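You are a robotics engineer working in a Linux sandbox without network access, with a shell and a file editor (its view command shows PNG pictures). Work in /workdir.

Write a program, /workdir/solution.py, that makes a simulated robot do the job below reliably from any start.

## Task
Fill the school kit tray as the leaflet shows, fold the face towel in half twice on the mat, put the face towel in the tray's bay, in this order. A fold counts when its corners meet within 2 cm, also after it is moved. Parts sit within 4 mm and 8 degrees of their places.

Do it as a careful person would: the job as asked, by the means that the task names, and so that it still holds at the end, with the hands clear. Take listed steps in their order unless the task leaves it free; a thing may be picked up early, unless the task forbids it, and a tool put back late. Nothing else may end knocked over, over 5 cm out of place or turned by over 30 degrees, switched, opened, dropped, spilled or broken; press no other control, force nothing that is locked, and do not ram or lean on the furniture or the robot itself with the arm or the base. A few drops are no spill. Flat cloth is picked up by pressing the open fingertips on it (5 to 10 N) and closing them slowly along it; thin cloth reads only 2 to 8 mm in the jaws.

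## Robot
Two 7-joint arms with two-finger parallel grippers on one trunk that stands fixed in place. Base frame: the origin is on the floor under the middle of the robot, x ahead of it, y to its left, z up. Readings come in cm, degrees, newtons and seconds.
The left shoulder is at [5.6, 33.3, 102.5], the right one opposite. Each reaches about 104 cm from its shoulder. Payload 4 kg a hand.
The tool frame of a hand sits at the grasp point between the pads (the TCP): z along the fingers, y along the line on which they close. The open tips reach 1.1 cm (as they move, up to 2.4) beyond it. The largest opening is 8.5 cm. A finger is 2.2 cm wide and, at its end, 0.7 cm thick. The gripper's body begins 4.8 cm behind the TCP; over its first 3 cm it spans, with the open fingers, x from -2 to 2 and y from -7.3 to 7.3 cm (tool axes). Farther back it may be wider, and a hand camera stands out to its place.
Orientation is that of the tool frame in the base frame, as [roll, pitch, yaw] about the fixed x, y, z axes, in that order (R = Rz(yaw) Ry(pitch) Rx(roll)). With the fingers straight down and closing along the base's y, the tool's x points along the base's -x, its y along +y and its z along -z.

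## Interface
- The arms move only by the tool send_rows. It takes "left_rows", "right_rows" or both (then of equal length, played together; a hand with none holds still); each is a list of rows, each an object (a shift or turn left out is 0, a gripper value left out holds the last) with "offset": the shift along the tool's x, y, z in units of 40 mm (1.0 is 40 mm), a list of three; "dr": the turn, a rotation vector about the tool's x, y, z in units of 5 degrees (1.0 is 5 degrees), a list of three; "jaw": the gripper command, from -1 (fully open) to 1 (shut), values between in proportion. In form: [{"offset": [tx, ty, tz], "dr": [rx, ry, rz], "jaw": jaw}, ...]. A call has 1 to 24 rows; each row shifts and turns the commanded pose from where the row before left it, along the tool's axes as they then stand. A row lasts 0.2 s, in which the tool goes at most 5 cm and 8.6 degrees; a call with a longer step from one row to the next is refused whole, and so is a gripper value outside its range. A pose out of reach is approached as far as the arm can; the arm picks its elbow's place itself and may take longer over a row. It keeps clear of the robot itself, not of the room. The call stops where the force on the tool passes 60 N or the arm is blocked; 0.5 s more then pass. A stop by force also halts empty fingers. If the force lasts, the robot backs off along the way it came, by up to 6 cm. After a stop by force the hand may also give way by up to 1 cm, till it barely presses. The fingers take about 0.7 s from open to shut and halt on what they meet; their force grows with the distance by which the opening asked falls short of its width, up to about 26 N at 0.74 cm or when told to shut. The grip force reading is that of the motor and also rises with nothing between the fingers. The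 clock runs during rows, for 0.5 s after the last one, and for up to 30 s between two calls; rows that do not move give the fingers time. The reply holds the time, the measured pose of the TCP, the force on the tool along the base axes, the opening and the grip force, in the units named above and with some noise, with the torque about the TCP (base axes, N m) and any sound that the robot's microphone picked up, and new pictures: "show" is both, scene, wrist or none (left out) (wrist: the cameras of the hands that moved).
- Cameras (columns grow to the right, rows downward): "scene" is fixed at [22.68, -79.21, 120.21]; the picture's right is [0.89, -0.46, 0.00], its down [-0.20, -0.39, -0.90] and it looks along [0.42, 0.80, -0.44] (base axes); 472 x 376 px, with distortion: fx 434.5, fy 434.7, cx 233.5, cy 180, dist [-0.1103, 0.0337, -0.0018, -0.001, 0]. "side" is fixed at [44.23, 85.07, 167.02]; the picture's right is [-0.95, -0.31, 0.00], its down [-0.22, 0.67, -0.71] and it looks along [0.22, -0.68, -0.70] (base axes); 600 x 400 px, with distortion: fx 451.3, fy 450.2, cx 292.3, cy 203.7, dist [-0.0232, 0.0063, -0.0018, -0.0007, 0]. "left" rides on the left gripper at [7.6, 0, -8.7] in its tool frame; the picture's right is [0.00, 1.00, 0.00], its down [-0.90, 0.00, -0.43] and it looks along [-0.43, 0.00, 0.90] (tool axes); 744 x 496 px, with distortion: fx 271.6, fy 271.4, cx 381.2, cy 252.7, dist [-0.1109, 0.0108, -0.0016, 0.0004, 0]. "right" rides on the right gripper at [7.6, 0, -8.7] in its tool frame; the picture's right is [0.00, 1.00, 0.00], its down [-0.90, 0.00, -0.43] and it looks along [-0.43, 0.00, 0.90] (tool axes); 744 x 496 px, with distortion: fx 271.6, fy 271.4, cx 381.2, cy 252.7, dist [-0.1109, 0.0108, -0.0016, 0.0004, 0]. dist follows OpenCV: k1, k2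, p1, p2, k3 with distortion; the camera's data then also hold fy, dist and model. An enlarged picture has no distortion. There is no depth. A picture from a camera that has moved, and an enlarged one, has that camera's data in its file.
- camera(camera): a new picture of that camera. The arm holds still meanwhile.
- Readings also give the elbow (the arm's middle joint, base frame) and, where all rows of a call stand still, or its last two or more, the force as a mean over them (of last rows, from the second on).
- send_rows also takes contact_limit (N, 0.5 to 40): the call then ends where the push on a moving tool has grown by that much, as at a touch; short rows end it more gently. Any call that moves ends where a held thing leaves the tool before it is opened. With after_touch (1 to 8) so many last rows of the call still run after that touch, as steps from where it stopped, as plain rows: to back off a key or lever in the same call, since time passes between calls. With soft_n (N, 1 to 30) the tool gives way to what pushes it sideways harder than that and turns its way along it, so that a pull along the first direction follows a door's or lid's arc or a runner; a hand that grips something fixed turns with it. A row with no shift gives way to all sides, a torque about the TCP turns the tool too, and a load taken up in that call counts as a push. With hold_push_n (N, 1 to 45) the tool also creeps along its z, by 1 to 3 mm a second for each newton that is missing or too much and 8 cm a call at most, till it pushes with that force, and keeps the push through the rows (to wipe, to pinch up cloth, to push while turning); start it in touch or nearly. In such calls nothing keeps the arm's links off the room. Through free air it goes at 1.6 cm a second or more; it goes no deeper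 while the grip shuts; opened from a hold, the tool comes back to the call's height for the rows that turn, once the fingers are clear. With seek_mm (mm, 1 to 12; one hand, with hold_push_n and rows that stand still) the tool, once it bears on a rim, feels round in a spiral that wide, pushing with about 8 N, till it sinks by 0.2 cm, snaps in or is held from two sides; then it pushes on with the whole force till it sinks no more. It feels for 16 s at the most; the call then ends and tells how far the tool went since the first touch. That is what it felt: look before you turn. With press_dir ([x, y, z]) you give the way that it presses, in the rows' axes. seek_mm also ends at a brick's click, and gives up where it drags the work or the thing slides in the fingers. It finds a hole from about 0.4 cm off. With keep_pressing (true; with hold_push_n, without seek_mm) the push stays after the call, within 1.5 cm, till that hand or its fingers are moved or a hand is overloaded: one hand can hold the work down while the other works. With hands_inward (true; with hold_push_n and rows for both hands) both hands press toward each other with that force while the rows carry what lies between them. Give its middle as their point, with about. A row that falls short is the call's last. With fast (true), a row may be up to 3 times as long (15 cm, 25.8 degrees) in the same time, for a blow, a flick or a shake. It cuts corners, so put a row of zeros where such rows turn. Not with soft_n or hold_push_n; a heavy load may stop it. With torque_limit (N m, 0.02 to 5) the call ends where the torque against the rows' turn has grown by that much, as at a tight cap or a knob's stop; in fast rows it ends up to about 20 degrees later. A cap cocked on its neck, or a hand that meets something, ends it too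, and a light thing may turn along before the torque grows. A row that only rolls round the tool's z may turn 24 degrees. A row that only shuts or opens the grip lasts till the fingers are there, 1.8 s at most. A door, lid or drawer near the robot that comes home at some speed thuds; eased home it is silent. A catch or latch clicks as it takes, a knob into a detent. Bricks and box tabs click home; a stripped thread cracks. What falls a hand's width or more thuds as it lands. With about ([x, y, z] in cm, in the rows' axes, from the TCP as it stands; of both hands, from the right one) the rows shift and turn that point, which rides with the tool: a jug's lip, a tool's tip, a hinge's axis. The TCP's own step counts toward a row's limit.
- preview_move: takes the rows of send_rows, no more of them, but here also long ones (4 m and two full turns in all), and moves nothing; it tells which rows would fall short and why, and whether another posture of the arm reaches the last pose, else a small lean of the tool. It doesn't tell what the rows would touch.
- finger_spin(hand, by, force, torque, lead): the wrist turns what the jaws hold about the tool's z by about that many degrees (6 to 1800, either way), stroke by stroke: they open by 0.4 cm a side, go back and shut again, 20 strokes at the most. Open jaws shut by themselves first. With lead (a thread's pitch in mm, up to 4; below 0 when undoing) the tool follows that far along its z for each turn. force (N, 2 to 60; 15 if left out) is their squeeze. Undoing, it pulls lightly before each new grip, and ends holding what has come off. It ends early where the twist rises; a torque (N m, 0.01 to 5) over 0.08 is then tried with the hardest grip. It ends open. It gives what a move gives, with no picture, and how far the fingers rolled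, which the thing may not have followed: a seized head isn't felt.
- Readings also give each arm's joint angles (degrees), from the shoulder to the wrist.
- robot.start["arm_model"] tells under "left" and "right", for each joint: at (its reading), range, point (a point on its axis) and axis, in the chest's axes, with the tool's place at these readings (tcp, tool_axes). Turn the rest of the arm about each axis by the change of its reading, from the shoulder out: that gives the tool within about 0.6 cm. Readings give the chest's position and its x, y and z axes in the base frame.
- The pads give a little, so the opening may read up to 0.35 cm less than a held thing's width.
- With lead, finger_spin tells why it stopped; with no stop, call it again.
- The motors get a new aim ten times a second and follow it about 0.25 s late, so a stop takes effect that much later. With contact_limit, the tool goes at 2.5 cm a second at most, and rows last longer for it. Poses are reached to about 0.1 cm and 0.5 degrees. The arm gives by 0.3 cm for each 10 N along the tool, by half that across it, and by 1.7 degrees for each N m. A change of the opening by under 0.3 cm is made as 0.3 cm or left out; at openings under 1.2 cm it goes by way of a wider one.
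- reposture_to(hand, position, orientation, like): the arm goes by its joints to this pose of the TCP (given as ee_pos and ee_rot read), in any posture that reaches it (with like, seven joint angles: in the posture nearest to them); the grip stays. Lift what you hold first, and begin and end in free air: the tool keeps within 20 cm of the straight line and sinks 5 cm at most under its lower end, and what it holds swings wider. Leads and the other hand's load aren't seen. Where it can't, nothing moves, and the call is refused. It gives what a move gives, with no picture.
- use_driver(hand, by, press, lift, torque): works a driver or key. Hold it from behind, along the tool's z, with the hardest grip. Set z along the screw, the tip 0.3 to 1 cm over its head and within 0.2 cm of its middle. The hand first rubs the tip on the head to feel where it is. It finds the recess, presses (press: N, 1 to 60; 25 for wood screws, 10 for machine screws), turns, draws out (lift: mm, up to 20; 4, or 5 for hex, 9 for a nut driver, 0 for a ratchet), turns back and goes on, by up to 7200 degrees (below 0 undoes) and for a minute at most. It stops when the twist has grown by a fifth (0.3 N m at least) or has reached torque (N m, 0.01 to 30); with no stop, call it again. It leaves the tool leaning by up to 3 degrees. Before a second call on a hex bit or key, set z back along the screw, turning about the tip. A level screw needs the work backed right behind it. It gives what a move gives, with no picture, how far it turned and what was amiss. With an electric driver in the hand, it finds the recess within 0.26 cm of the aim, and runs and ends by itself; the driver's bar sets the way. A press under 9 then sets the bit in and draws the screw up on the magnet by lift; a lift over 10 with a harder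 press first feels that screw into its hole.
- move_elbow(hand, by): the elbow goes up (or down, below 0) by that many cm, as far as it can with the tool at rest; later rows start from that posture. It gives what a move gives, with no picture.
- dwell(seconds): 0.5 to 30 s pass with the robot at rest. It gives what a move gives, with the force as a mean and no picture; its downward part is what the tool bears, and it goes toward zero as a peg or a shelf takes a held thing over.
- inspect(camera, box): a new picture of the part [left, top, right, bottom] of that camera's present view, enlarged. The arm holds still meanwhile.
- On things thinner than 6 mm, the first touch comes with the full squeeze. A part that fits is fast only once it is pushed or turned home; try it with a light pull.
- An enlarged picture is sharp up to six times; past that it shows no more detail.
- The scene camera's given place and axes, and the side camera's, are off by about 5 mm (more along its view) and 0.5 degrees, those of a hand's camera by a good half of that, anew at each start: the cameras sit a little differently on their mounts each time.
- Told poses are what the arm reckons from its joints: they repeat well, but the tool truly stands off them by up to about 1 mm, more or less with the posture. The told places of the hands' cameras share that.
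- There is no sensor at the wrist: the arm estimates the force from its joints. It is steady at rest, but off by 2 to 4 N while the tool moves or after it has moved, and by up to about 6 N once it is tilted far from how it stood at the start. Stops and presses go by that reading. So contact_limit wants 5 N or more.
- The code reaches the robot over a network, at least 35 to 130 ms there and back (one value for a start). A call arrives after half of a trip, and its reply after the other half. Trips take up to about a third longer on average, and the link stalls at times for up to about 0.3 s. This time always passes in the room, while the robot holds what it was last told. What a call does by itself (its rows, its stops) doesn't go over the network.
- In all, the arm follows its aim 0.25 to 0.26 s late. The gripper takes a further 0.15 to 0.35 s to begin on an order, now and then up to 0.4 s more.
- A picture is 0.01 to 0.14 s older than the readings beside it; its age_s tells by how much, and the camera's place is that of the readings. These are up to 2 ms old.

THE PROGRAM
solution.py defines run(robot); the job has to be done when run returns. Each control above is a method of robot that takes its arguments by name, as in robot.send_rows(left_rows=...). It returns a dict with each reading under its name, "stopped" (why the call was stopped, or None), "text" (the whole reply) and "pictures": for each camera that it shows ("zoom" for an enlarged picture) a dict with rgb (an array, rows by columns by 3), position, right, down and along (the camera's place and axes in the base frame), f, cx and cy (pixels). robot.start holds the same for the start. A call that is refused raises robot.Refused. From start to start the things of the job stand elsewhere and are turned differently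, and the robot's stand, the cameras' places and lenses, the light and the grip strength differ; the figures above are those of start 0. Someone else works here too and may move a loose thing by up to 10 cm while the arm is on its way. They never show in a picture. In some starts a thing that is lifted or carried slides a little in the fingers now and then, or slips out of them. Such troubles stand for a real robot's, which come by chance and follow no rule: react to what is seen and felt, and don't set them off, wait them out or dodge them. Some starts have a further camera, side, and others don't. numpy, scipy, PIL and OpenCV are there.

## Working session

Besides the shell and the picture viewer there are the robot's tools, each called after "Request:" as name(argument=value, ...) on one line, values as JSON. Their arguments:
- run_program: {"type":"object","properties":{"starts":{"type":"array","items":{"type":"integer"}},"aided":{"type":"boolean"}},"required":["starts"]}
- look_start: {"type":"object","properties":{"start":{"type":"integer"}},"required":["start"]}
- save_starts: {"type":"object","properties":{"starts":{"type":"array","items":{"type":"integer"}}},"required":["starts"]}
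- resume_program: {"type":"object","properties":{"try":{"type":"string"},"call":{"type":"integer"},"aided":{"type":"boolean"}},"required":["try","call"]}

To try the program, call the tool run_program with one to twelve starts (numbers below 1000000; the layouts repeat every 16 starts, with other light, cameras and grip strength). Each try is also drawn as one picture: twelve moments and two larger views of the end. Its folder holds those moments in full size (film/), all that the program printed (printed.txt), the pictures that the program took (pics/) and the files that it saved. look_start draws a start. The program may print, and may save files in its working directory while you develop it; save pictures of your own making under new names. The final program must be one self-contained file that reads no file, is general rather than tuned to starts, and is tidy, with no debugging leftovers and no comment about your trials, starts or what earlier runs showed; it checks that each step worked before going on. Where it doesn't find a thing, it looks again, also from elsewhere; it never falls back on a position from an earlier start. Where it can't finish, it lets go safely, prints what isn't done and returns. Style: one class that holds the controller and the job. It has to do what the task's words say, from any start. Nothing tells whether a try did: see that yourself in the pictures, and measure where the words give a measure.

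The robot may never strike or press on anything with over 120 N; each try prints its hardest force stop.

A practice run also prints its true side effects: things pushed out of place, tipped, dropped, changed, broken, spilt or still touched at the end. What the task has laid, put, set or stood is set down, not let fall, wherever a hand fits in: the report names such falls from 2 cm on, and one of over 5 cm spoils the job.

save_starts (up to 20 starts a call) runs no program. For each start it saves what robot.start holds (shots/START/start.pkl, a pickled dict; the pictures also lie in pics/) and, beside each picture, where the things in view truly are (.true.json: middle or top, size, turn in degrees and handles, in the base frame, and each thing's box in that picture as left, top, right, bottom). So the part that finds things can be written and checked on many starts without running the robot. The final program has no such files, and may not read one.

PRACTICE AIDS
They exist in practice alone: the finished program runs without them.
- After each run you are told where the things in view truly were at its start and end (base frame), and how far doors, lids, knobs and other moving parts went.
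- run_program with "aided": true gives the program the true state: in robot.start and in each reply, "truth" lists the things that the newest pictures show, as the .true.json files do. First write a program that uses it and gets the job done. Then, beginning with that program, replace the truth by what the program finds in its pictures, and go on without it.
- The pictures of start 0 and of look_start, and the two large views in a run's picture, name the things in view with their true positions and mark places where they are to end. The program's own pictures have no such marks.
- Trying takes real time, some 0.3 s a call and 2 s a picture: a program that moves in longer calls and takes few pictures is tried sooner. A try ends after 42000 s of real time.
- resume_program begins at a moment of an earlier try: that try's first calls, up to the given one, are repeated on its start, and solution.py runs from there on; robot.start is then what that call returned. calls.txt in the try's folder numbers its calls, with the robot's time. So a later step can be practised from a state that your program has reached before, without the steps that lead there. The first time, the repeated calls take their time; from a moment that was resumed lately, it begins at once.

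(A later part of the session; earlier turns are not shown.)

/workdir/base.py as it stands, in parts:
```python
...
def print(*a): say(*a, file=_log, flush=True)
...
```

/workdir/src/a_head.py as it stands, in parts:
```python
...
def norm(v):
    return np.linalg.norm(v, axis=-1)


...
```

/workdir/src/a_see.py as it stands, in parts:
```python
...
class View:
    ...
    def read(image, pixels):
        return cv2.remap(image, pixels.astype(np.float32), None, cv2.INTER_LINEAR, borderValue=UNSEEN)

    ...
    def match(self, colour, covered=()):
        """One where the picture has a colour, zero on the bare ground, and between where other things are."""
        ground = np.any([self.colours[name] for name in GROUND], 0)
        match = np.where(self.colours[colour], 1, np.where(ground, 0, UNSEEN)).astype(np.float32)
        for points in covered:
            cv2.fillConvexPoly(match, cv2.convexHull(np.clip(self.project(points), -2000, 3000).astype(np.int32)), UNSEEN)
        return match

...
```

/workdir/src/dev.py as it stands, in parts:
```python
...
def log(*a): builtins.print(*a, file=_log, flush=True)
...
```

```bash
cd /workdir; cat src/e_parts.py src/dev.py src/dev2.py src/x3.py src/x4.py; cat q.sh src/x9.py; cat ed.py tstat.py
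```

```text
    # ------------------------------------------------------------------ filling the tray

    def find_bench(self):
        """Finds the tray, whose first place gives the bench its frame, and calibrates the cameras over it."""
        for azimuth in (0, 40, -40):
            self.move({hand: Pose(np.array([46, 28 * SIDE[hand], 107.]), tool(azimuth, 25)) for hand in HANDS}, width=8.5)
            if self.locate_tray([self.look(hand) for hand in HANDS]):
                break
        else:
            raise Failed('the tray is not to be seen')
        self.bench = self.tray
        for hand in ('right', 'left'):
            self.park(OTHER[hand])
            self.calibrate(hand)
        self.measure_tray('left')
        self.bench = self.tray

    def shift_tray(self, goal):
        """Slides the tray to a pose, holding the front wall of its bay."""
        def wall(tray, side):
            return tray @ Pose(np.array([-14.8, 0, 1.4 + tip(0)]), tool(90 * side))

        _, (hand, side) = cheapest((strain(hand, wall(self.tray, side)) + strain(hand, wall(goal, side)), (hand, side))
                                   for hand in HANDS for side in (-1, 1))
        self.park(OTHER[hand])
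        for _ in range(4):
            self.travel(hand, wall(self.tray, side).shifted(14 * UP), width=2.6)
            self.measure_tray(hand)
            if norm(self.tray.p - goal.p) < 1.5 and angle_between(self.tray, goal) < 5:
                return
            self.travel(hand, wall(self.tray, side).shifted(3 * UP))
            if not self.move({hand: wall(self.tray, side)}, contact_limit=12):
                continue
            self.grip(hand, 0)
            if self.width(hand) > .1:
                self.follow({hand: self.line(hand, self.pose(hand), wall(goal, side), .7, 1.5)})
                self.set_tray(goal)
            self.grip(hand, 2.6)
        raise Failed('the tray does not slide')

    def hover(self, hand, pose):
        """A pose right over another, from which the hand looks without touching anything."""
        tops = [where.apply(part_points(part, 50.))[:, 2].max() for part, where in self.places.items()
                if norm((where.p - pose.p)[:2]) < 20]
        return self.within_reach(hand, self.raised(hand, pose.shifted(2 * UP), max(tops + [TABLE + 8]) + 1.5))

    def check_bench(self, hand):
        """Makes sure that the loose parts in a hand's view are still where they were seen."""
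        view = self.look(hand)
        for part, pose in self.places.items():
            shape = part_shape(part)
            if part not in self.seated and len(shape.edges(pose, view, self.in_sight(part))) > len(shape.points) / 5 \
                    and norm((pose.p - self.pose(hand).p)[:2]) < 20 \
                    and self.fit_part(part, pose, [view], (.25, .25, .1, .5, .5, 3))[1] < .25:
                raise Moved(part)

    def take(self, part, leg):
        """Looks at a part from close by, takes it and lifts it off."""
        hand, grip = leg.hand, leg.grip
        likeness = self.places[part].inverse() @ leg.source
        self.travel(hand, self.hover(hand, self.taking_pose(leg.source, grip)), width=self.opening(grip, True))
        self.check_bench(hand)
        view = self.look(hand, self.places[part].apply(part_points(part, 50.) * [1.6, 1.2, 1]))
        tilt = .3 if self.places[part].R[2, 2] > .99 else 2
        where, support = self.fit_part(part, self.places[part], [view], (.3, .3, .08, tilt, tilt, .1 if part.round and tilt < 1 else 4))
        if support < .45:
            raise Moved(part)
        self.places[part] = where
        goal, here = self.taking_pose(where @ likeness, grip), self.pose(hand)
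        level = self.within_reach(hand, Pose(at(goal.p, here.p[2]), goal.R))
        self.follow({hand: self.line(hand, here, level, 1.) + self.line(hand, level, goal.shifted(3.6 * UP), 2.)})
        if not self.move({hand: goal}, .5, contact_limit=12) and norm(self.pose(hand).p - goal.p) > .5:
            self.rise(hand, 4)
            raise Failed('the hand met something on its way to the ' + part.name)
        self.grip(hand, grip.width - .7)
        if abs(self.width(hand) - grip.width + .15) > .45:
            self.grip(hand, self.opening(grip, True))
            self.rise(hand, 4)
            raise Failed('the jaws missed the ' + part.name)
        del self.places[part]
        self.held[hand] = part, grip
        self.rise(hand, 4 if part is NOTEBOOK else 1.5, .8)

    def holding(self, hand, where):
        """The pose of a hand that puts the part that it holds at a pose."""
        return where @ self.held[hand][1].tool

    def let_go(self, hand):
        part, grip = self.held.pop(hand)
        self.places[part] = self.pose(hand) @ grip.tool.inverse()
        self.grip(hand, self.opening(grip, False))
        self.rise(hand, 3.6)

    def stand_down(self, hand, where):
        """Stands the held part upright on a level surface."""
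        self.travel(hand, self.holding(hand, where).shifted(4 * UP))
        self.watch(OTHER[hand])
        self.measure_held(hand, False)
        self.move({hand: self.holding(hand, where).shifted(.8 * UP)}, 1.)
        self.move({hand: self.holding(hand, where)}, .2, contact_limit=8)
        self.let_go(hand)

    def pass_on(self, giver, where, grip):
        """Passes the held notebook to the other hand."""
        taker = OTHER[giver]
        self.travel(giver, self.holding(giver, where))
        self.watch(taker)
        self.measure_held(giver, False)
        self.move({giver: self.holding(giver, where)}, 1.)
        goal = where @ grip.tool
        back = goal.shifted(-6 * goal.R[:, 2])
        self.travel(taker, back.shifted(-8 * SIDE[giver] * Y), width=3.)
        if not (self.move({taker: back}, 2.) and self.move({taker: goal}, contact_limit=12)):
            self.move({taker: back}, 2.)
            raise Failed('the hands do not meet')
        self.grip(taker, 0)
        if self.width(taker) < .25:
            self.grip(taker, 3.)
            self.move({taker: back}, 2.)
            raise Failed('the jaws missed the notebook')
        self.held[taker] = self.held.pop(giver)[0], grip
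        self.grip(giver, 3.)
        here = self.pose(giver)
        clear = here.shifted(-6 * here.R[:, 2])
        self.follow({giver: self.line(giver, here, clear, 1.5) + self.line(giver, clear, clear.shifted(8 * SIDE[giver] * Y))})

    def insert(self, hand, likeness):
        """Lowers the held part into its socket, and sees that it has entered before it goes all the way."""
        part, depth = self.held[hand][0], TRAY_HEIGHT - FLOOR

        def over(tray, height, aside=(0, 0)):
            return self.holding(hand, self.seat(part, tray) @ place(*aside, height) @ likeness)

        self.travel(hand, over(self.tray, depth + 2.5))
        self.watch(OTHER[hand])
        for aside in ((0, 0), (0, 0), (.12, 0), (-.12, 0), (0, .2), (0, -.2)):
            tray = self.measure_held(hand, True)
            self.move({hand: over(tray, depth + 1.2, aside)}, 1.)
            self.move({hand: over(tray, depth + .4, aside)}, .4)
            self.move({hand: over(tray, depth - .9, aside)}, .2, contact_limit=8)
            tray = self.measure_held(hand, True)
            foot = self.seat(part, tray).inverse() @ self.pose(hand) @ self.held[hand][1].tool.inverse()
            if foot.apply(part_points(part, 50.))[:, 2].min() < depth - .5 and foot.R[2, 2] > np.cos(np.radians(4)):
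                self.move({hand: over(tray, .05)}, .4, contact_limit=10)
                self.let_go(hand)
                return self.check_seat(part, hand)
            self.rise(hand, 2.5)
        raise Failed('the %s does not enter its socket' % part.name)

    def check_seat(self, part, hand):
        """Looks with both hands whether a part stands on the floor of its socket."""
        self.move({hand: self.within_reach(hand, self.pose(hand).shifted(3 * UP))})
        points = np.vstack([self.seat(part).apply(part_points(part, 50.)), self.tray.apply(BLOCK.points)])
        views = [self.look(each, points) for each in (hand, OTHER[hand])]
        for view in views:
            seen, support = self.fit_tray(self.tray, view)
            view.pose = self.tray @ seen.inverse() @ view.pose if support > .4 else view.pose
        seated, support = self.fit_seated(part, views)
        if not seated or support < .4:
            raise Moved(part)
        self.seated.append(part)
        self.set_tray(self.tray)

    def put_in(self, part):
        _, legs = self.plan(part, self.tray, self.places)
        if legs is None:
            raise Failed('no hand can take the ' + part.name)
        for leg, following in zip(legs, legs[1:] + [None]):
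            self.park(OTHER[leg.hand])
            if leg.hand not in self.held:
                self.take(part, leg)
            if following is None:
                self.insert(leg.hand, self.seat(part).inverse() @ leg.target)
            elif part is NOTEBOOK:
                self.pass_on(leg.hand, leg.target, following.grip)
            else:
                self.stand_down(leg.hand, leg.target)

    def empty_hands(self):
        """Sets down in the bay whatever a hand still holds."""
        for hand, (part, grip) in list(self.held.items()):
            with contextlib.suppress(Failed):
                self.park(OTHER[hand])
                pose = self.pose(hand)
                points = (pose @ grip.tool.inverse()).apply(part_points(part, 50.))
                self.travel(hand, pose.shifted(self.tray.apply(BAY + 4.5 * UP) - at(points.mean(0), points[:, 2].min())))
                self.move({hand: self.pose(hand).shifted(-4.3 * UP)}, .3, contact_limit=6)
            if hand in self.held:
                self.let_go(hand)
                self.astray[part] = middle(part, self.places[part])

    def fill_tray(self):
        self.find_loose_parts()
        self.shift_tray(self.bench @ place(-PULL))
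        for part in LEAFLET_ORDER:
            troubles = []
            while part not in self.seated:
                try:
                    self.recover(troubles)
                    if part not in self.seated:
                        self.put_in(part)
                except Failed as trouble:
                    troubles.append(trouble)
                    if len(troubles) > 7:
                        raise
        self.shift_tray(self.bench)

    def recover(self, troubles):
        """Finds anew what failed steps may have moved; after two failures in a row a held part is set down."""
        if troubles and isinstance(troubles[-1], Moved):
            part = troubles[-1].part
            self.astray[part] = middle(part, self.places[part])
        for hand, (part, grip) in list(self.held.items()):
            if self.width(hand) < grip.width - .5 or isinstance(troubles[-1], Slipped):
                self.astray[part] = at(self.pose(hand).p, TABLE)
                del self.held[hand]
        if len(troubles) % 2 == 0 and NOTEBOOK in self.seated:
            self.empty_hands()
        if troubles:
            over = self.tray @ Pose(np.array([-6, 0, 22.]), tool(0, 32))
            hand = self.free_hand(over)
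            self.travel(hand, self.within_reach(hand, over), width=8.5)
            self.measure_tray(hand)
        self.find_strays()


import pickle, time, builtins
np.set_printoptions(suppress=True, precision=2, linewidth=220)
_log = open('log.txt', 'w')
def log(*a): builtins.print(*a, file=_log, flush=True)
TRUE = {NOTEBOOK: 'yellow squared notebook', ERASER: 'eraser', HIGHLIGHTER: 'highlighter', CRAYONS: 'crayon box', TUBE: 'pencil tube', GLUE: 'glue stick'}
def txt(pose): return '%s yaw %.1f tilt %.1f' % (pose.p, heading(pose.R[:, 0]), np.degrees(np.arccos(min(1, pose.R[2, 2]))))
class Logged(KitPacker):
    n = 0; tag = ''
    def __init__(self, robot):
        super().__init__(robot); self.shots = []; self.t0 = time.time(); self.known = {}; self.note(robot.start)
    def note(self, r):
        for t in r.get('truth', []): self.known[t['name']] = t
    def call(self, control, **a):
        self.n += 1
        slip = None
        try: r = super().call(control, **a)
        except self.robot.Refused as e:
            log(self.n, control, 'REFUSED', e); raise
        except Failed as e:
            slip = e; r = self.state; r['pictures'] = {}
        self.note(r)
        extra = [l for l in r['text'].split('\n') if not l.startswith(('left_', 'right_', 'time', 'chest', 'truth')) and 'joints allow' not in l]
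        for h in HANDS:
            if h + '_rows' in a or a.get('hand') == h:
                s = self.state
                log(self.n, 't%.0f' % s['time'], control[:4], len(a.get(h + '_rows', [])), h[0].upper(), self.pose(h).p, 'F', s[h + '_contact_force'], 'w', s[h + '_grip_width'], s[h + '_grip_force'], 'q', np.round(s[h + '_joint angles']).astype(int).tolist(), r['stopped'] or '', *extra)
        for cam, p in (r.get('pictures') or {}).items():
            self.shots.append(dict(n=self.n, cam=cam, of=a.get('camera', cam), box=a.get('box'), tag=self.tag, pic={k: v for k, v in p.items() if k != 'rgb'}, truth=r.get('truth'),
                                   poses={h: tuple(self.pose(h)) for h in HANDS}, widths={h: self.width(h) for h in HANDS}, tray=self.tray and tuple(self.tray),
                                   places={q.name: tuple(v) for q, v in self.places.items()}, extra=getattr(self, 'extra', None)))
            pickle.dump(self.shots, open('shots.pkl', 'wb'))
            log(self.n, 'picture', cam, self.tag)
        if slip: raise slip
        return r
    def follow(self, paths, **k):
        ok = super().follow(paths, **k)
        for h, p in paths.items():
            e = p[-1].inverse() @ self.pose(h)
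            a = Rotation.from_matrix(e.R).as_rotvec(degrees=True) @ p[-1].R.T
            log('      err', self.pose(h).p - p[-1].p, a)
        return ok
    def plan(self, part, tray, places):
        c, legs = super().plan(part, tray, places)
        log('PLAN', part.name, '%.0f' % c, ' + '.join('%s lean %d az %d->%d skew %g' % (l.hand, l.grip.lean, heading(((l.source or l.target) @ l.grip.tool).R[:, 1]) + 90, heading((l.target @ l.grip.tool).R[:, 1]) + 90, l.grip.skew) for l in legs or []))
        return c, legs
    def tp(self, part):
        t = self.known.get(TRUE[part])
        return t and (np.array(t['centre']), t['tilt'], t['yaw'])
    def cmp(self, part, pose):
        t = self.tp(part)
        return '%s %s' % (part.name, txt(pose)) + (' | centre err %s true tilt %s yaw %s' % (pose.apply(part.size[2] / 2 * UP) - t[0], t[1], t[2]) if t else '')
    def step(self, name, *a):
        self.tag = name; log('==', name, *a, 'real %.0f' % (time.time() - self.t0))
    def set_tray(self, pose):
        super().set_tray(pose); b = self.known.get("tray's bay")
        log('   tray', txt(self.tray), *(('err', self.tray.apply(BAY)[:2] - b['top'][:2], '%.1f' % wrap(heading(self.tray.R[:, 0]) - b['yaw'] - 90, 180)) if b else ()))
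    def calibrate(self, hand):
        self.step('calibrate'); old = self.mount[hand]; super().calibrate(hand); d = old.inverse() @ self.mount[hand]
        log('   mount', hand, d.p, Rotation.from_matrix(d.R).as_rotvec(degrees=True))
    def find_loose_parts(self):
        self.step('survey'); super().find_loose_parts()
        for p in self.places: log('   found', self.cmp(p, self.places[p]))
    def examine(self, part, point):
        self.step('examine', part.name, point); r = super().examine(part, point)
        log('   examined', r and self.cmp(part, self.places[part])); return r
    def unwind(self, hand): self.step('unwind'); print('[unwind]', end=' '); super().unwind(hand)
    def locate(self, part, *a):
        r = super().locate(part, *a); log('   locate', part.name, '%.2f' % r[0], r[1] and txt(r[1])); return r
    def shift_tray(self, goal): self.step('shift'); super().shift_tray(goal)
    def take(self, part, leg): self.step('take ' + part.name); super().take(part, leg)
    def insert(self, hand, likeness): self.step('insert'); super().insert(hand, likeness)
    def pass_on(self, *a): self.step('pass'); super().pass_on(*a)
    def stand_down(self, *a): self.step('stand down'); super().stand_down(*a)
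    def check_seat(self, part, hand):
        self.step('check seat')
        try: super().check_seat(part, hand)
        finally: log('RESULT', self.cmp(part, self.seat(part)))
    def measure_held(self, hand, at_tray):
        part, old = self.held[hand]; r = super().measure_held(hand, at_tray); new = self.held[hand][1]
        d = old.tool.inverse() @ new.tool
        log('   HELD', self.cmp(part, self.pose(hand) @ new.tool.inverse()), 'change', d.p, Rotation.from_matrix(d.R).as_rotvec(degrees=True)); return r
    def recover(self, troubles):
        if troubles: self.step('recover', troubles[-1]); print('[%d: %s]' % (len(self.seated), troubles[-1]), end=' ')
        super().recover(troubles)
    def mark(self, tag, hand=None):
        if hand: self.tag = tag; self.call('camera', camera=hand)
        t = self.known.get('face towel')
        if not t: return
        C = np.array(t['own_corners']); sp = norm(C[:, None, :2] - C[None, :, :2]).max()
        log('TOWEL', tag, C.tolist(), t['top_z'], t['lies_open'], 'spread %.1f' % sp); self.marks[tag] = C; return sp
    marks = {}
    def see_towel(self, around, height, view=None):
        self.step('see towel'); r = super().see_towel(around, height, view); log('   cloth', txt(r[1]), r[2]); self.mark('seen%.1f' % height); return r
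    def see_corner(self, hand, frame, x, y, expected, height):
        self.tag = 'corner'; r = super().see_corner(hand, frame, x, y, expected, height); t = self.known.get('face towel')
        if t:
            d = (r - np.array(t['own_corners'])) @ frame.R; log('   CORNER', hand, x, y, 'vs expected', (r - expected) @ frame.R, 'vs truth', *[(i, d[i, :2]) for i in range(4) if norm(d[i, :2]) < 4])
        return r
    def stance(self, *a):
        r = super().stance(*a); return r
P = dict(iv=1.2, iu=1.6, slack=.1, slack2=0, steer=1, short1=4.2, shift=1.2, pos=7.4, ins=2.3, short2=4., skew=0, w3=8.4, off3=.5, hi=9, x3=-3., z3=2.2, rel=1.2, wrel=5.5)
_fit = fit
def fit(shape, pose, frame, spread, views, others):
    t = time.process_time(); r = _fit(shape, pose, frame, spread, views, others); d = frame.inverse() @ r[0] @ pose.inverse() @ frame
    if len(views) < 3 and spread[0] != .5: log('      fit support %.2f' % r[1], d.p, Rotation.from_matrix(d.R).as_rotvec(degrees=True), '%.1fs' % (time.process_time() - t))
    return r
def run(robot):
    import traceback
    b = Logged(robot)
    try:
        b.find_bench(); b.fill_tray()
        for h in HANDS: b.park(h)
    except Exception as e:
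        log(traceback.format_exc()); print('ERROR', repr(e))
    print('seated', len(b.seated), 'calls', b.n, 'sim', b.state['time'], 'real', round(time.time() - b.t0))
def run(robot):
    import traceback
    b = Logged(robot); rng = np.random.default_rng(int(abs(robot.start['pictures']['scene']['position'][0]) * 100))
    for k, v in VARY.items(): P[k] = float(rng.choice(v))
    log('P', P)
    try:
        b.find_bench()
        around, side = b.first_fold()
        around = b.second_fold(around, side)
        bay = b.stow(around)
        cloth, corner = b.see_folded(bay, None); log('INBAY', bay.local(cloth.p), heading(cloth.R[:, 0] @ bay.R)); b.mark('final')
    except Exception as e:
        log(traceback.format_exc()); print('ERROR', repr(e))
    print('real', round(time.time() - b.t0))
VARY = {}
#!/bin/bash
# q.sh main 'overrides'
cd /workdir; echo "Q.update($2)" > src/_q.py; ./mk.sh $1 _q.py >/dev/null
def rel(b, tag, F, hand=None, peek=None):
    b.mark(tag, hand)
    if peek is not None:
        pic = b.robot.start['pictures']['scene']; v = View(pic, camera_pose(pic), []); c = v.project(peek)
        b.call('inspect', camera='scene', box=[int(x) for x in np.r_[np.clip(c - [62, 50], 0, 999), c + [62, 50]]]); b.mark(tag)
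    C = b.marks[tag]
    d = (C - C[0]) @ F.R
    sp = norm(C[:, None, :2] - C[None, :, :2]).max()
    print('%-7s' % tag, 'c0', F.local(C[0])[:2].round(1), 'c1', d[1, :2].round(1), 'c2', d[2, :2].round(1), 'c3', d[3, :2].round(1), 'sp %.1f' % sp, 'w', b.width(Q.get('hand', 'right')), 'top', b.known['face towel']['top_z'])

def under(frame, axes, x, z, tilt, width):
    R = frame.R @ turn(Y, -tilt) @ axes
    across = frame.R @ turn(Y, -tilt) @ X
    return Pose(frame.apply([x, 0, z]) + across * width / 2 - tip(width) * R[:, 2], R)

def play(b, hand, frame, axes, keys, n):
    keys = np.array(keys, float); ts = np.linspace(0, len(keys) - 1, n + 1)[1:]
    pts = np.stack([np.interp(ts, range(len(keys)), c) for c in keys.T], 1)
    rows = []
    for p in pts:
        pose = under(frame, axes, *p)
        some = b.rows(hand, [pose]); b.aim[hand] = pose
        some[0]['jaw'] = jaw(p[3]); rows += some
    b.call('send_rows', **{hand + '_rows': rows})

def run(robot):
    import traceback
    st = dict(robot.start); st['pictures'] = {h: robot.camera(camera=h)['pictures'][h] for h in HANDS + ('scene',)}
    class R2:
        start = st; Refused = robot.Refused
        def __getattr__(s, k): return getattr(robot, k)
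    b = Logged(R2()); hand = Q.get('hand', 'right'); cam = Q.get('cam', hand)
    try:
        b.call('camera', camera=cam)
        t = b.known["tray's bay"]; yaw = wrap(t['yaw'] + 90, 180)
        b.bench = b.tray = place(*t['top'][:2], TABLE, yaw) @ place(5)
        outline = b.outline(b.view(cam, b.pose(cam), st['pictures'][cam]), 1.8)
        (x, y), _, angle = cv2.minAreaRect(outline[:, :2].astype(np.float32))
        frame = place(x, y, TABLE, yaw + Q['turn'] + wrap(angle - yaw, 90)); size = np.ptp(frame.local(outline), axis=0)[:2]
        rel(b, 'before', frame); log('towel', b.bench.local(frame.p), size)
        if cam != hand: b.park(cam)
        edge = b.bench @ place(-18.9, b.bench.local(frame.p)[1] + Q['dv'])
        axes = tool(Q['az'], 0); w = Q['w']
        b.travel(hand, fingertips(frame.p + 5 * UP, frame.R @ axes, w), width=w)
        b.move({hand: fingertips(frame.p + 2.2 * UP, frame.R @ axes, w)}, 2.)
        here = b.pose(hand); goal = edge @ place(size[0] / 2 - Q['over'], Q['y']) @ frame.inverse() @ here
        rows = [{}] * 3 + b.rows(hand, b.line(hand, here, goal, 1.2, 7.))
        b.call('send_rows', **{hand + '_rows': rows}, hold_push_n=Q['force'])
        b.rise(hand, 2, 1.); b.rise(hand, 5, 3.)
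        rel(b, 'dragged', edge, peek=edge.p)
        axes = tool(Q['side'], Q['lean']); keys = Q['keys']
        first = under(edge, axes, *keys[0]); high = first.shifted(8 * UP)
        b.follow({hand: b.line(hand, b.pose(hand), high) + b.line(hand, high, first, 2.5)}, width=8.5)
        play(b, hand, edge, axes, keys[:-1], Q['n'])
        if Q.get('all'): rel(b, 'under', edge, peek=edge.p)
        play(b, hand, edge, axes, keys[-2:], 6)
        b.grip(hand, 0)
        rel(b, 'clamped', edge, peek=edge.p)
        bay = b.tray @ place(*BAY, Q['byaw']) @ place(0, -Q['y'])
        def K(f, pts): return [(*f.apply([p[0], 0, p[1]]), heading(f.R[:, 0]), p[2]) for p in pts]
        def go(keys, step):
            b.follow({hand: [under(place(*v[:4]), axes, 0, 0, v[4], 1.6) for v in polyline(keys, step)]})
        go(K(edge, [keys[-1][:3]] + Q['up']) + K(bay, Q['lay'][:2]), Q['step'])
        if Q.get('all'): rel(b, 'hung', bay, peek=bay.p + 6 * UP)
        go(K(bay, Q['lay'][1:]), Q['step2'])
        rel(b, 'laid', bay, peek=bay.p)
        last = (*Q['lay'][-1], 1.6)
        play(b, hand, bay, axes, [last, last[:3] + (Q['open'],)], 3)
        play(b, hand, bay, axes, [last[:3] + (Q['open'],)] + [k + (Q['open'],) for k in Q['out']], 8)
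        rel(b, 'final', bay, peek=bay.p)
    except Exception as e:
        log(traceback.format_exc()); print('ERROR', repr(e))
Q = dict(az=45, byaw=0, y=0, turn=90, dv=0, w=7, over=4.5, force=8, side=90, lean=-20, n=10, step=2, step2=1.3, open=3.5, all=1,
 keys=[(-8,-2.5,55,8.5),(-1.5,-2.5,55,8.5),(-1.3,.3,45,8.5),(-1,.5,30,2)],up=[(0,6,30),(4,14,20),(6,18,15)],lay=[(7.5,18,15),(7.5,12,15),(3,8.5,25),(-2,5,30),(-6,2.5,30)],out=[(-8.3,6.5,30),(-9,10,30)])
def edit(p, *pairs):
    p='/workdir/src/'+p; s=open(p).read()
    for a,b in pairs:
        assert s.count(a)==1,(p,a,s.count(a)); s=s.replace(a,b)
    open(p,'w').write(s)
def method(p,name,text):
    """replace a method (or top-level function) by text"""
    import re
    p='/workdir/src/'+p; s=open(p).read()
    m=re.search(r'^((?: {4})?)(@\w+[^\n]*\n\1)?def %s\('%name,s,re.M); ind=m[1]
    e=re.compile(r'\n\n+(?=%s\S)'%ind).search(s,m.end())
    end=e.start() if e else len(s.rstrip('\n'))
    new=s[:m.start()]+text.strip('\n')+s[end:] if text.strip() else s[:m.start()].rstrip('\n')+s[end:]
    open(p,'w').write(new)
import sys,re,glob,numpy as np,ast
np.set_printoptions(suppress=True,precision=1,formatter={'float':lambda x:'%4.1f'%x})
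keys=[a for a in sys.argv[1:] if not a[0].isdigit()]
for d in [d for a in sys.argv[1:] if a[0].isdigit() for d in sorted(glob.glob('runs/%s_*'%a),key=lambda s:int(s.split('start')[1]))]:
    L=open(d+'/log.txt').read().split('\n'); st=int(d.split('start')[1])
    P=next((ast.literal_eval(l[2:]) for l in L if l.startswith('P ')),{})
    T=[(m[1],np.array(ast.literal_eval(m[2])),i) for i,l in enumerate(L) for m in [re.match(r'TOWEL (\S+) (\[\[.*\]\])',l)] if m]
    out='%3d L%-2d %s'%(st,st%16,' '.join('%s=%g'%(k,P[k]) for k in keys))
    cl=[(float(m[1]),i) for i,l in enumerate(L) for m in [re.search(r'cloth .* yaw (\S+)',l)] if m]
    tray=[float(m[1]) for l in L for m in [re.search(r'tray .* yaw (\S+)',l)] if m]
    order=None
    for tag,C,i in T:
        if tag=='seen0.5': C0=C; continue
        yaw=[y for y,j in cl if j<i][-1] if tag in('seen1.0','seen1.8','pinched') else tray[-1]+90
        a=np.radians(yaw); R=np.array([[np.cos(a),-np.sin(a)],[np.sin(a),np.cos(a)]]); c=C[:,:2]@R
        if tag=='seen1.0':
            moved=np.argsort(-np.linalg.norm(C-C0,axis=1))[:2]; rest=[k for k in range(4) if k not in moved]
            t0,t1=sorted(moved,key=lambda k:-c[k,0]); b3,b2=sorted(rest,key=lambda k:-c[k,0]); order=[t0,t1,b2,b3]
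            sg=np.sign((C[:,:2].mean(0)-C0[:,:2].mean(0))@R[:,1]+0)
            sg=np.sign(((C[moved]-C0[moved])[:,:2].mean(0))@R[:,1])
            f=np.array([1,sg]); out+=' | f1 0-3%s 1-2%s'%((c[t0]-c[b3])*f,(c[t1]-c[b2])*f); continue
        if order is None or tag in('pinched','laid'): continue
        c=c[order]*f; sp=np.linalg.norm(c[:,None]-c[None],axis=2).max()
        out+=' | %s%s%s%s %.1f'%(tag[-3:],*(c[1:]-c[0]),sp)
    print(out, *[l[10:] for l in L if l.startswith('<run')])
```

```bash
cd /workdir; ls runs | tail -12; python tstat.py 034; for d in runs/034_*; do echo $d; grep -E "^TOWEL|CORNER|STOW|SLID" $d/log.txt | cut -c1-220; done | head -120
```

```text
032_start19
033_start19
034_start21
034_start34
034_start35
034_start36
034_start39
034_start41
034_start42
034_start45
034_start46
034_start47
 21 L5   | f1 0-3[ 0.5  0.1] 1-2[ 1.2  0.7] | 1.8[ 0.1 -1.3][ 1.1  0.0][ 0.5  0.1] 1.6 | 1.8[-0.3 -1.3][-0.5 -1.2][ 0.6  0.1] 1.6 | 1.8[ 0.1 -1.9][ 1.7 -1.7][12.1  0.5] 12.2 .Failed: the towel does not lie folded twice
 34 L2   .Failed: the right arm cannot get there
 35 L3   | f1 0-3[ 0.8 -0.5] 1-2[ 0.9 -0.2] | 1.8[-0.4 -0.1][ 0.6  0.9][ 0.7 -0.4] 1.4 | 1.8[-1.1 -0.6][-0.7 -0.3][ 1.2 -0.1] 2.3 | 1.8[-0.6 -0.7][ 1.1 -0.7][ 9.6 -0.1] 10.3 .Failed: the towel does not lie folded twice
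 36 L4   | f1 0-3[ 0.9  0.7] 1-2[ 0.9  1.4] | 1.8[-2.2  0.1][-0.9  0.9][ 0.8  0.8] 3.1 | 1.8[-2.0  0.1][-1.2  0.6][ 0.8  0.7] 2.9 | 1.8[-2.3  0.1][-1.5  0.8][ 1.2  1.0] 3.6 | nal[ 0.0 -2.3][-0.7 -1.5][-1.1  1.1] 3.6
 39 L7   | f1 0-3[ 0.8 -0.8] 1-2[ 1.2 -0.5] | 1.8[ 0.1  1.1][-0.3  0.4][-0.8 -0.8] 2.1 | 1.8[ 0.1  1.0][-1.2  0.6][-0.2 -0.8] 1.9 | 1.8[-0.4  0.8][-1.7 -0.4][-0.4 -9.1] 9.9 | nal[ 0.7  0.6][-0.7  1.6][-9.1 -1.3] 9.9
 41 L9   | f1 0-3[ 0.9 -0.6] 1-2[ 1.5 -0.4] | 1.8[ 0.2  0.8][ 0.0  0.4][-0.5 -0.9] 1.9 .Slipped: something slipped out of the fingers
 42 L10  | f1 0-3[ 0.2  0.2] 1-2[ 1.2  0.4] | 1.8[ 0.4 -1.4][ 1.4 -0.4][ 0.2  0.1] 1.5 | 1.8[ 0.3 -1.2][ 0.2 -1.3][ 0.4  0.3] 1.6 | 1.8[-0.2 -1.3][ 0.2 -1.3][ 2.4  1.6] 3.9 | nal[ 1.3 -0.3][ 1.3  0.1][-1.4  2.5] 3.9
 45 L13  .Failed: the towel is not where it was
 46 L14  | f1 0-3[-1.3 -0.3] 1-2[-1.5  0.1] | 1.8[-0.6 -0.9][-1.8 -0.6][-1.2 -0.4] 1.9 | 1.8[-1.8 -0.3][-2.7  0.0][-1.3 -0.5] 2.7 | 1.8[-1.2 -0.4][-2.4 -0.5][-1.5 -0.2] 2.4 | nal[-0.3  1.2][-0.3  2.4][-0.1  1.5] 2.4
 47 L15  .Slipped: the towel is not in the fingers
runs/034_start21
TOWEL seen0.5 [[55.7, 24.0, 73.3], [55.6, -6.3, 73.4], [86.0, -6.9, 73.3], [86.0, 23.3, 73.6]] 73.6 1.0 spread 43.3
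   CORNER left -1 1.0 vs expected [-0.2  -0.19  0.  ] vs truth (0, array([ 0.25, -0.19]))
   CORNER right -1 -1.0 vs expected [-0.26 -0.25  0.  ] vs truth (1, array([0.06, 0.17]))
   CORNER left 1 1.0 vs expected [-0.49 -1.64  0.  ] vs truth (3, array([ 0.03, -0.14]))
   CORNER right 1 -1.0 vs expected [-1.52 -1.27  0.  ] vs truth (2, array([-0.19,  0.24]))
TOWEL seen1.0 [[72.1, 23.1, 74.2], [72.0, -6.4, 74.1], [71.3, -7.6, 73.3], [72.0, 22.6, 73.4]] 74.9 0.51 spread 30.7
   CORNER left -1 -1.0 vs expected [-0.42 -0.12  0.  ] vs truth (1, array([-1.03,  0.76])) (2, array([0.17, 0.07]))
   CORNER left 1 -1.0 vs expected [-1.03  0.62  0.  ] vs truth (0, array([0.14, 0.03])) (3, array([0.64, 0.04]))
TOWEL seen1.8 [[71.8, 22.0, 73.9], [73.1, 21.9, 74.0], [71.8, 20.9, 75.4], [71.7, 21.5, 73.3]] 76.6 0.28 spread 1.6
STOW right [-19.  34.   0.] [-0.17  0.   -0.98] -45 0.07477063045529744
TOWEL seen1.8 [[47.6, 13.6, 69.4], [46.6, 14.4, 69.6], [46.5, 14.2, 72.6], [48.1, 13.9, 69.0]] 76.5 0.27 spread 1.6
SLID -5.523670832982499 1.7483720793653847 -5.249064539320854
TOWEL laid [[61.9, -19.0, 74.9], [62.5, -18.2, 75.0], [60.0, -16.1, 80.3], [68.4, -17.1, 73.6]] 80.3 0.26 spread 8.5
TOWEL seen1.8 [[56.4, -15.8, 73.7], [56.6, -13.9, 73.8], [58.2, -14.2, 74.9], [68.4, -17.1, 73.7]] 78.3 0.3 spread 12.2
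runs/034_start34
TOWEL seen0.5 [[32.9, 43.3, 73.3], [55.1, 22.8, 73.4], [76.1, 44.7, 73.3], [53.8, 64.8, 74.0]] 74.0 1.0 spread 43.2
runs/034_start35
TOWEL seen0.5 [[58.3, 10.6, 73.3], [54.7, -19.4, 73.4], [84.8, -23.7, 73.3], [88.4, 6.3, 73.6]] 73.6 1.0 spread 43.3
   CORNER left -1 1.0 vs expected [-0.1  -0.01  0.  ] vs truth (0, array([ 0.25, -0.19]))
   CORNER right -1 -1.0 vs expected [-0.14 -0.15  0.  ] vs truth (1, array([0.02, 0.13]))
   CORNER left 1 1.0 vs expected [-0.33 -1.32  0.  ] vs truth (3, array([-0.02, -0.21]))
   CORNER right 1 -1.0 vs expected [-0.92 -1.01  0.  ] vs truth (2, array([-0.22,  0.09]))
TOWEL seen1.0 [[73.2, 8.6, 74.2], [70.3, -20.8, 74.1], [70.4, -21.7, 73.3], [73.6, 7.8, 73.5]] 74.8 0.52 spread 30.4
   CORNER right -1 -1.0 vs expected [-0.29 -0.23  0.  ] vs truth (1, array([-0.72, -0.15])) (2, array([0.17, 0.03]))
   CORNER right 1 -1.0 vs expected [-1.02  0.3   0.  ] vs truth (0, array([0.12, 0.07])) (3, array([0.78, 0.53]))
TOWEL seen1.8 [[73.1, 7.7, 73.9], [73.2, 8.1, 74.7], [72.2, 7.1, 75.3], [73.5, 7.0, 73.4]] 76.6 0.28 spread 1.4
STOW right [-18.95  34.     0.  ] [-0.34  0.   -0.94] -45 0.3441867912843519
TOWEL seen1.8 [[47.3, -1.7, 69.6], [46.1, -2.0, 70.7], [46.6, -1.9, 72.7], [48.1, -0.8, 68.8]] 76.4 0.27 spread 2.3
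SLID -5.81367790857959 0.27886857933453085 -2.478520297904599
TOWEL laid [[62.6, -33.2, 74.8], [61.8, -32.7, 76.3], [61.1, -30.8, 79.5], [67.9, -30.9, 73.7]] 79.5 0.26 spread 6.8
TOWEL seen1.8 [[58.4, -29.4, 73.7], [57.9, -28.6, 74.1], [59.6, -28.9, 75.0], [67.9, -30.9, 73.7]] 79.1 0.29 spread 10.3
runs/034_start36
TOWEL seen0.5 [[53.2, 17.0, 73.3], [57.5, -13.0, 73.4], [87.6, -9.2, 73.3], [83.3, 20.6, 73.6]] 73.6 1.0 spread 43.2
   CORNER left -1 1.0 vs expected [-0.22 -0.09  0.  ] vs truth (0, array([ 0.2 , -0.28]))
   CORNER right -1 -1.0 vs expected [-0.52  0.17  0.  ] vs truth (1, array([-0.03,  0.25]))
   CORNER left 1 1.0 vs expected [-0.66 -1.78  0.  ] vs truth (3, array([ 0.02, -0.25]))
   CORNER right 1 -1.0 vs expected [-1.84 -1.29  0.  ] vs truth (2, array([-0.31,  0.2 ]))
TOWEL seen1.0 [[71.1, 18.2, 74.2], [74.4, -11.6, 73.3], [73.1, -12.6, 73.3], [70.5, 17.2, 73.4]] 74.9 0.53 spread 30.9
   CORNER right -1 -1.0 vs expected [ 0.08 -0.24  0.  ] vs truth (1, array([0.33, 0.  ])) (2, array([ 1.18, -1.4 ]))
   CORNER right 1 -1.0 vs expected [-1.13  0.36  0.  ] vs truth (0, array([0.26, 0.1 ])) (3, array([ 1.08, -0.7 ]))
TOWEL seen1.8 [[71.2, 15.9, 73.8], [70.8, 18.1, 74.1], [70.2, 16.7, 74.8], [70.5, 15.0, 73.3]] 76.1 0.29 spread 3.1
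STOW right [-18.85  34.     0.  ] [-0.17  0.   -0.98] -45 0.41470601515762384
TOWEL seen1.8 [[47.4, 9.9, 71.4], [45.9, 8.6, 71.0], [46.8, 8.7, 73.1], [48.5, 9.8, 71.5]] 75.7 0.29 spread 2.9
SLID -5.921783650919752 0.9131956184782872 -8.081473908681629
TOWEL laid [[62.5, -21.2, 77.8], [62.0, -22.4, 76.9], [60.7, -21.9, 79.7], [62.9, -21.7, 76.7]] 79.7 0.26 spread 2.2
TOWEL seen1.8 [[60.6, -19.2, 74.1], [58.3, -19.2, 73.7], [59.1, -19.9, 75.0], [61.7, -20.3, 73.7]] 76.5 0.3 spread 3.6
TOWEL final [[60.6, -19.2, 74.1], [58.3, -19.2, 73.7], [59.1, -19.9, 75.0], [61.7, -20.3, 73.7]] 76.5 0.3 spread 3.6
runs/034_start39
TOWEL seen0.5 [[36.3, 39.0, 73.3], [60.3, 20.6, 73.4], [79.2, 44.4, 73.3], [55.2, 62.7, 73.6]] 73.6 1.0 spread 43.2
   CORNER left -1 -1.0 vs expected [0.05 0.01 0.  ] vs truth (2, array([ 0.2 , -0.09]))
   CORNER right -1 1.0 vs expected [0.07 0.2  0.  ] vs truth (1, array([ 0.24, -0.19]))
   CORNER left 1 -1.0 vs expected [0.14 1.08 0.  ] vs truth (3, array([ 0.03, -0.06]))
   CORNER right 1 1.0 vs expected [-0.11  1.18  0.  ] vs truth (0, array([-0.04, -0.17]))
TOWEL seen1.0 [[46.5, 31.0, 73.3], [47.6, 31.7, 74.8], [65.9, 55.5, 74.4], [64.8, 55.3, 73.6]] 75.0 0.52 spread 31.3
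   CORNER left -1 1.0 vs expected [-0.22  0.    0.  ] vs truth (0, array([ 0.32, -0.21])) (1, array([-0.9 ,  0.24]))
   CORNER left 1 1.0 vs expected [-2.11 -0.15  0.  ] vs truth (2, array([ 0.13, -0.04])) (3, array([ 0.95, -0.79]))
TOWEL seen1.8 [[64.8, 54.5, 75.1], [65.5, 54.8, 74.5], [64.8, 54.0, 73.8], [63.7, 53.8, 73.4]] 77.2 0.27 spread 2.1
STOW left [-18.9  24.    0. ] [-0.17  0.   -0.98] -45 0.6022777025539537
TOWEL seen1.8 [[44.3, 21.4, 71.2], [44.0, 22.7, 70.0], [45.0, 22.5, 69.8], [45.8, 22.2, 69.1]] 76.9 0.27 spread 1.9
SLID -5.4137842724608625 1.0908860905071176 -5.156000516314937
TOWEL laid [[69.6, 17.1, 77.9], [71.0, 18.3, 75.5], [71.4, 17.5, 75.1], [73.0, 11.8, 73.7]] 79.3 0.24 spread 6.8
TOWEL seen1.8 [[65.1, 15.7, 73.9], [64.8, 17.4, 74.0], [65.7, 17.3, 73.7], [73.0, 11.8, 73.7]] 78.4 0.28 spread 9.9
TOWEL final [[65.1, 15.7, 73.9], [64.8, 17.4, 74.0], [65.7, 17.3, 73.7], [73.0, 11.8, 73.7]] 78.4 0.28 spread 9.9
runs/034_start41
TOWEL seen0.5 [[38.5, 44.1, 73.3], [61.5, 24.6, 73.4], [81.6, 47.3, 73.3], [58.6, 66.9, 73.6]] 73.6 1.0 spread 43.2
   CORNER left -1 -1.0 vs expected [-0.24  0.05  0.  ] vs truth (2, array([ 0.12, -0.11]))
   CORNER right -1 1.0 vs expected [0.  0.3 0. ] vs truth (1, array([ 0.21, -0.12]))
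   CORNER left 1 -1.0 vs expected [-0.39  1.38  0.  ] vs truth (3, array([0.12, 0.08]))
   CORNER right 1 1.0 vs expected [-0.84  1.25  0.  ] vs truth (0, array([-0.03, -0.25]))
TOWEL seen1.0 [[47.5, 32.4, 73.3], [48.8, 33.3, 74.7], [68.1, 56.0, 74.5], [67.1, 55.7, 73.6]] 75.1 0.52 spread 31.3
   CORNER left -1 1.0 vs expected [-0.07 -0.18  0.  ] vs truth (0, array([ 0.4 , -0.32])) (1, array([-1.13,  0.1 ]))
   CORNER left 1 1.0 vs expected [-2.12  0.15  0.  ] vs truth (2, array([0.54, 0.01])) (3, array([ 1.41, -0.57]))
TOWEL seen1.8 [[66.8, 55.0, 75.2], [67.2, 55.2, 74.5], [66.5, 54.7, 73.8], [65.5, 54.3, 73.4]] 76.9 0.27 spread 1.9
STOW left [-19.05  24.     0.  ] [-0.17  0.   -0.98] -45 0.6126516339943384
runs/034_start42
TOWEL seen0.5 [[56.2, 9.3, 73.3], [54.0, -20.9, 73.4], [84.3, -23.6, 73.3], [86.4, 6.5, 73.6]] 73.6 1.0 spread 43.3
   CORNER left -1 1.0 vs expected [-0.17 -0.15  0.  ] vs truth (0, array([ 0.2 , -0.24]))
   CORNER right -1 -1.0 vs expected [-0.35 -0.    0.  ] vs truth (1, array([0.01, 0.21]))
   CORNER left 1 1.0 vs expected [-0.24 -1.66  0.  ] vs truth (3, array([-0.01, -0.21]))
   CORNER right 1 -1.0 vs expected [-1.54 -1.23  0.  ] vs truth (2, array([-0.3,  0.2]))
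TOWEL seen1.0 [[73.5, 7.8, 74.2], [70.6, -21.2, 74.3], [70.1, -22.4, 73.3], [73.3, 7.6, 73.4]] 74.9 0.52 spread 30.4
   CORNER right -1 -1.0 vs expected [-1.12  0.57  0.  ] vs truth (1, array([-1.14,  0.45])) (2, array([0.1 , 0.06]))
   CORNER right 1 -1.0 vs expected [-1.02  0.33  0.  ] vs truth (0, array([ 0.16, -0.01])) (3, array([ 0.37, -0.09]))
TOWEL seen1.8 [[73.1, 6.9, 73.9], [74.5, 6.4, 74.1], [73.4, 5.5, 75.3], [73.0, 6.7, 73.3]] 76.6 0.28 spread 1.5
STOW right [-19.05  34.     0.  ] [-0.34  0.   -0.94] -45 0.35464003762778595
TOWEL seen1.8 [[47.3, -1.9, 70.0], [46.7, -0.8, 70.1], [46.6, -0.8, 73.1], [47.8, -1.8, 69.4]] 76.4 0.28 spread 1.6
SLID -5.384461195304974 1.632519632757804 -3.8184210054672283
TOWEL laid [[61.7, -33.9, 75.2], [62.6, -33.2, 75.7], [60.8, -31.3, 80.4], [62.3, -32.7, 73.7]] 80.4 0.24 spread 2.8
TOWEL seen1.8 [[59.0, -31.1, 73.7], [58.7, -29.8, 73.9], [59.1, -29.8, 76.9], [61.5, -32.5, 73.7]] 77.1 0.26 spread 3.9
TOWEL final [[59.0, -31.1, 73.7], [58.7, -29.8, 73.9], [59.1, -29.8, 76.9], [61.5, -32.5, 73.7]] 77.1 0.26 spread 3.9
runs/034_start45
TOWEL seen0.5 [[53.5, 20.1, 73.3], [54.0, -10.1, 73.4], [84.3, -10.3, 73.3], [83.9, 19.9, 73.6]] 73.6 1.0 spread 43.3
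   CORNER left -1 1.0 vs expected [-1.71 -0.16  0.  ] vs truth (0, array([ 0.31, -0.16]))
   CORNER right -1 -1.0 vs expected [-1.58 -0.31  0.  ] vs truth (1, array([-0.05,  0.03]))
runs/034_start46
TOWEL seen0.5 [[58.0, 17.8, 73.3], [59.2, -12.4, 73.4], [89.6, -11.8, 73.3], [88.4, 18.4, 73.6]] 73.6 1.0 spread 43.3
   CORNER left -1 1.0 vs expected [-0.29 -0.16  0.  ] vs truth (0, array([ 0.22, -0.2 ]))
   CORNER right -1 -1.0 vs expected [-0.33 -0.11  0.  ] vs truth (1, array([0.14, 0.02]))
   CORNER left 1 1.0 vs expected [-0.43 -0.52  0.  ] vs truth (3, array([-0.05, -0.16]))
   CORNER right 1 -1.0 vs expected [-0.54 -0.25  0.  ] vs truth (2, array([-0.24,  0.13]))
TOWEL seen1.0 [[71.3, 20.1, 74.0], [73.1, -9.6, 74.0], [73.1, -11.1, 73.3], [71.7, 18.8, 73.4]] 74.7 0.54 spread 31.3
   CORNER left -1 -1.0 vs expected [-0.37 -0.09  0.  ] vs truth (1, array([-1.3,  0.1])) (2, array([0.19, 0.02]))
   CORNER left 1 -1.0 vs expected [-1.25  0.24  0.  ] vs truth (0, array([ 0.02, -0.  ])) (3, array([1.34, 0.43]))
TOWEL seen1.8 [[71.3, 18.9, 73.8], [71.0, 19.4, 75.1], [70.8, 18.2, 75.5], [71.8, 17.7, 73.4]] 76.7 0.28 spread 1.9
STOW right [-19.  34.   0.] [-0.17  0.   -0.98] -45 0.34814927558005865
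TOWEL seen1.8 [[47.0, 8.7, 69.7], [45.6, 8.2, 71.5], [46.5, 8.6, 72.5], [47.7, 9.9, 69.7]] 76.6 0.27 spread 2.7
SLID -6.063565306783642 0.4451873734129266 -5.714785257918391
TOWEL laid [[62.8, -22.9, 74.9], [61.2, -22.0, 77.6], [60.7, -20.5, 80.0], [63.7, -22.3, 74.2]] 80.0 0.24 spread 3.5
TOWEL seen1.8 [[58.9, -18.5, 73.7], [58.0, -18.7, 74.9], [59.2, -18.7, 75.5], [60.4, -18.4, 73.7]] 76.7 0.27 spread 2.4
TOWEL final [[58.9, -18.5, 73.7], [58.0, -18.7, 74.9], [59.2, -18.7, 75.5], [60.4, -18.4, 73.7]] 76.7 0.27 spread 2.4
runs/034_start47
TOWEL seen0.5 [[56.8, 18.5, 73.3], [58.3, -11.5, 73.4], [88.6, -10.5, 73.3], [86.3, 19.6, 73.6]] 74.0 1.0 spread 43.0
   CORNER left -1 1.0 vs expected [-0.08  0.02  0.  ] vs truth (0, array([ 0.05, -0.22]))
   CORNER right -1 -1.0 vs expected [-0.25  0.    0.  ] vs truth (1, array([0.08, 0.16]))
```

```bash
cd /workdir; ls runs | cut -c1-3 | uniq -c | tr '\n' ' '; cat > ts.py <<'E'
import sys,re,glob,numpy as np,ast
np.set_printoptions(suppress=True,precision=1,formatter={'float':lambda x:'%4.1f'%x})
keys=[a for a in sys.argv[1:] if not a[0].isdigit()]
def u(v): return v/np.linalg.norm(v)
def spread(c): return np.linalg.norm(c[:,None,:2]-c[None,:,:2],axis=2).max()
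for d in [d for a in sys.argv[1:] if a[0].isdigit() for d in sorted(glob.glob('runs/%s_*'%a),key=lambda s:int(s.split('start')[1]))]:
    try: L=open(d+'/log.txt').read().split('\n')
    except: continue
    st=int(d.split('start')[1])
    P=next((ast.literal_eval(l[2:]) for l in L if l.startswith('P ')),{})
    T=[(m[1],np.array(ast.literal_eval(m[2]))) for l in L for m in [re.match(r'TOWEL (\S+) (\[\[.*\]\])',l)] if m]
    out='%s %3d L%-2d %s'%(d[5:8],st,st%16,' '.join('%s=%-4g'%(k,P.get(k,np.nan)) for k in keys))
    C0=next((C for t,C in T if t=='seen0.5'),None); C1=next((C for t,C in T if t=='seen1.0'),None)
    later=[(t,C) for t,C in T if t in('seen1.8','final','folded')]
    if C0 is not None and C1 is not None and later:
        mv=list(np.argsort(-np.linalg.norm(C1-C0,axis=1))[:2]); rest=[k for k in range(4) if k not in mv]
        C2=later[0][1]; m2=np.linalg.norm(C2-C1,axis=1)
        t0,t1=sorted(mv,key=lambda k:m2[k]); b3,b2=sorted(rest,key=lambda k:m2[k])
        ex=u((C1[b3]-C1[b2])[:2]); ey=np.array([-ex[1],ex[0]]); ey*=np.sign(ey@(C1[t0]-C0[t0])[:2]); R=np.c_[ex,ey]
        c=C1[:,:2]@R; out+=' f1 0%s 1-2%s'%(c[t0]-c[b3],c[t1]-c[b2])
        c=C2[:,:2]@R; out+=' | mv%4.1f 0%s 1%s 2%s %.1f'%((c[b3]-C1[b3,:2]@R)[0],c[t0]-c[b3],c[t1]-c[b3],c[b2]-c[b3],spread(C2))
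        out+=' | '+' '.join('%.1f'%spread(C) for t,C in later[1:])
    print(out, *[l[:60] for l in open(d+'/printed.txt').read().split('\n') if l.startswith('ERROR')])
E
python ts.py 019 020 021 022 023 024 025 026 034 pos shift ins short2 | cut -c1-200
```

```text
      1 002       1 003       1 004       1 005       1 006       4 007       8 009       8 010      12 011      12 012      12 013       1 014       1 015      12 016       1 017       4 018       4 019       1 020       1 021       1 022       1 023       8 024       1 025       1 026       1 027       1 028       1 029       1 030       1 031       1 032       1 033      10 034 Traceback (most recent call last):
  File "/workdir/ts.py", line 10, in <module>
    P=next((ast.literal_eval(l[2:]) for l in L if l.startswith('P ')),{})
  File "/workdir/ts.py", line 10, in <genexpr>
    P=next((ast.literal_eval(l[2:]) for l in L if l.startswith('P ')),{})
            ~~~~~~~~~~~~~~~~^^^^^^^
    return _convert(node_or_string)
    return dict(zip(map(_convert, node.keys),
                    map(_convert, node.values)))
    return _convert_signed_num(node)
    return _convert_num(node)
    _raise_malformed_node(node)
    ~~~~~~~~~~~~~~~~~~~~~^^^^^^
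    raise ValueError(msg + f': {node!r}')
ValueError: malformed node or string on line 1: <ast.Call object at 0x7f9f92a15b10>
```

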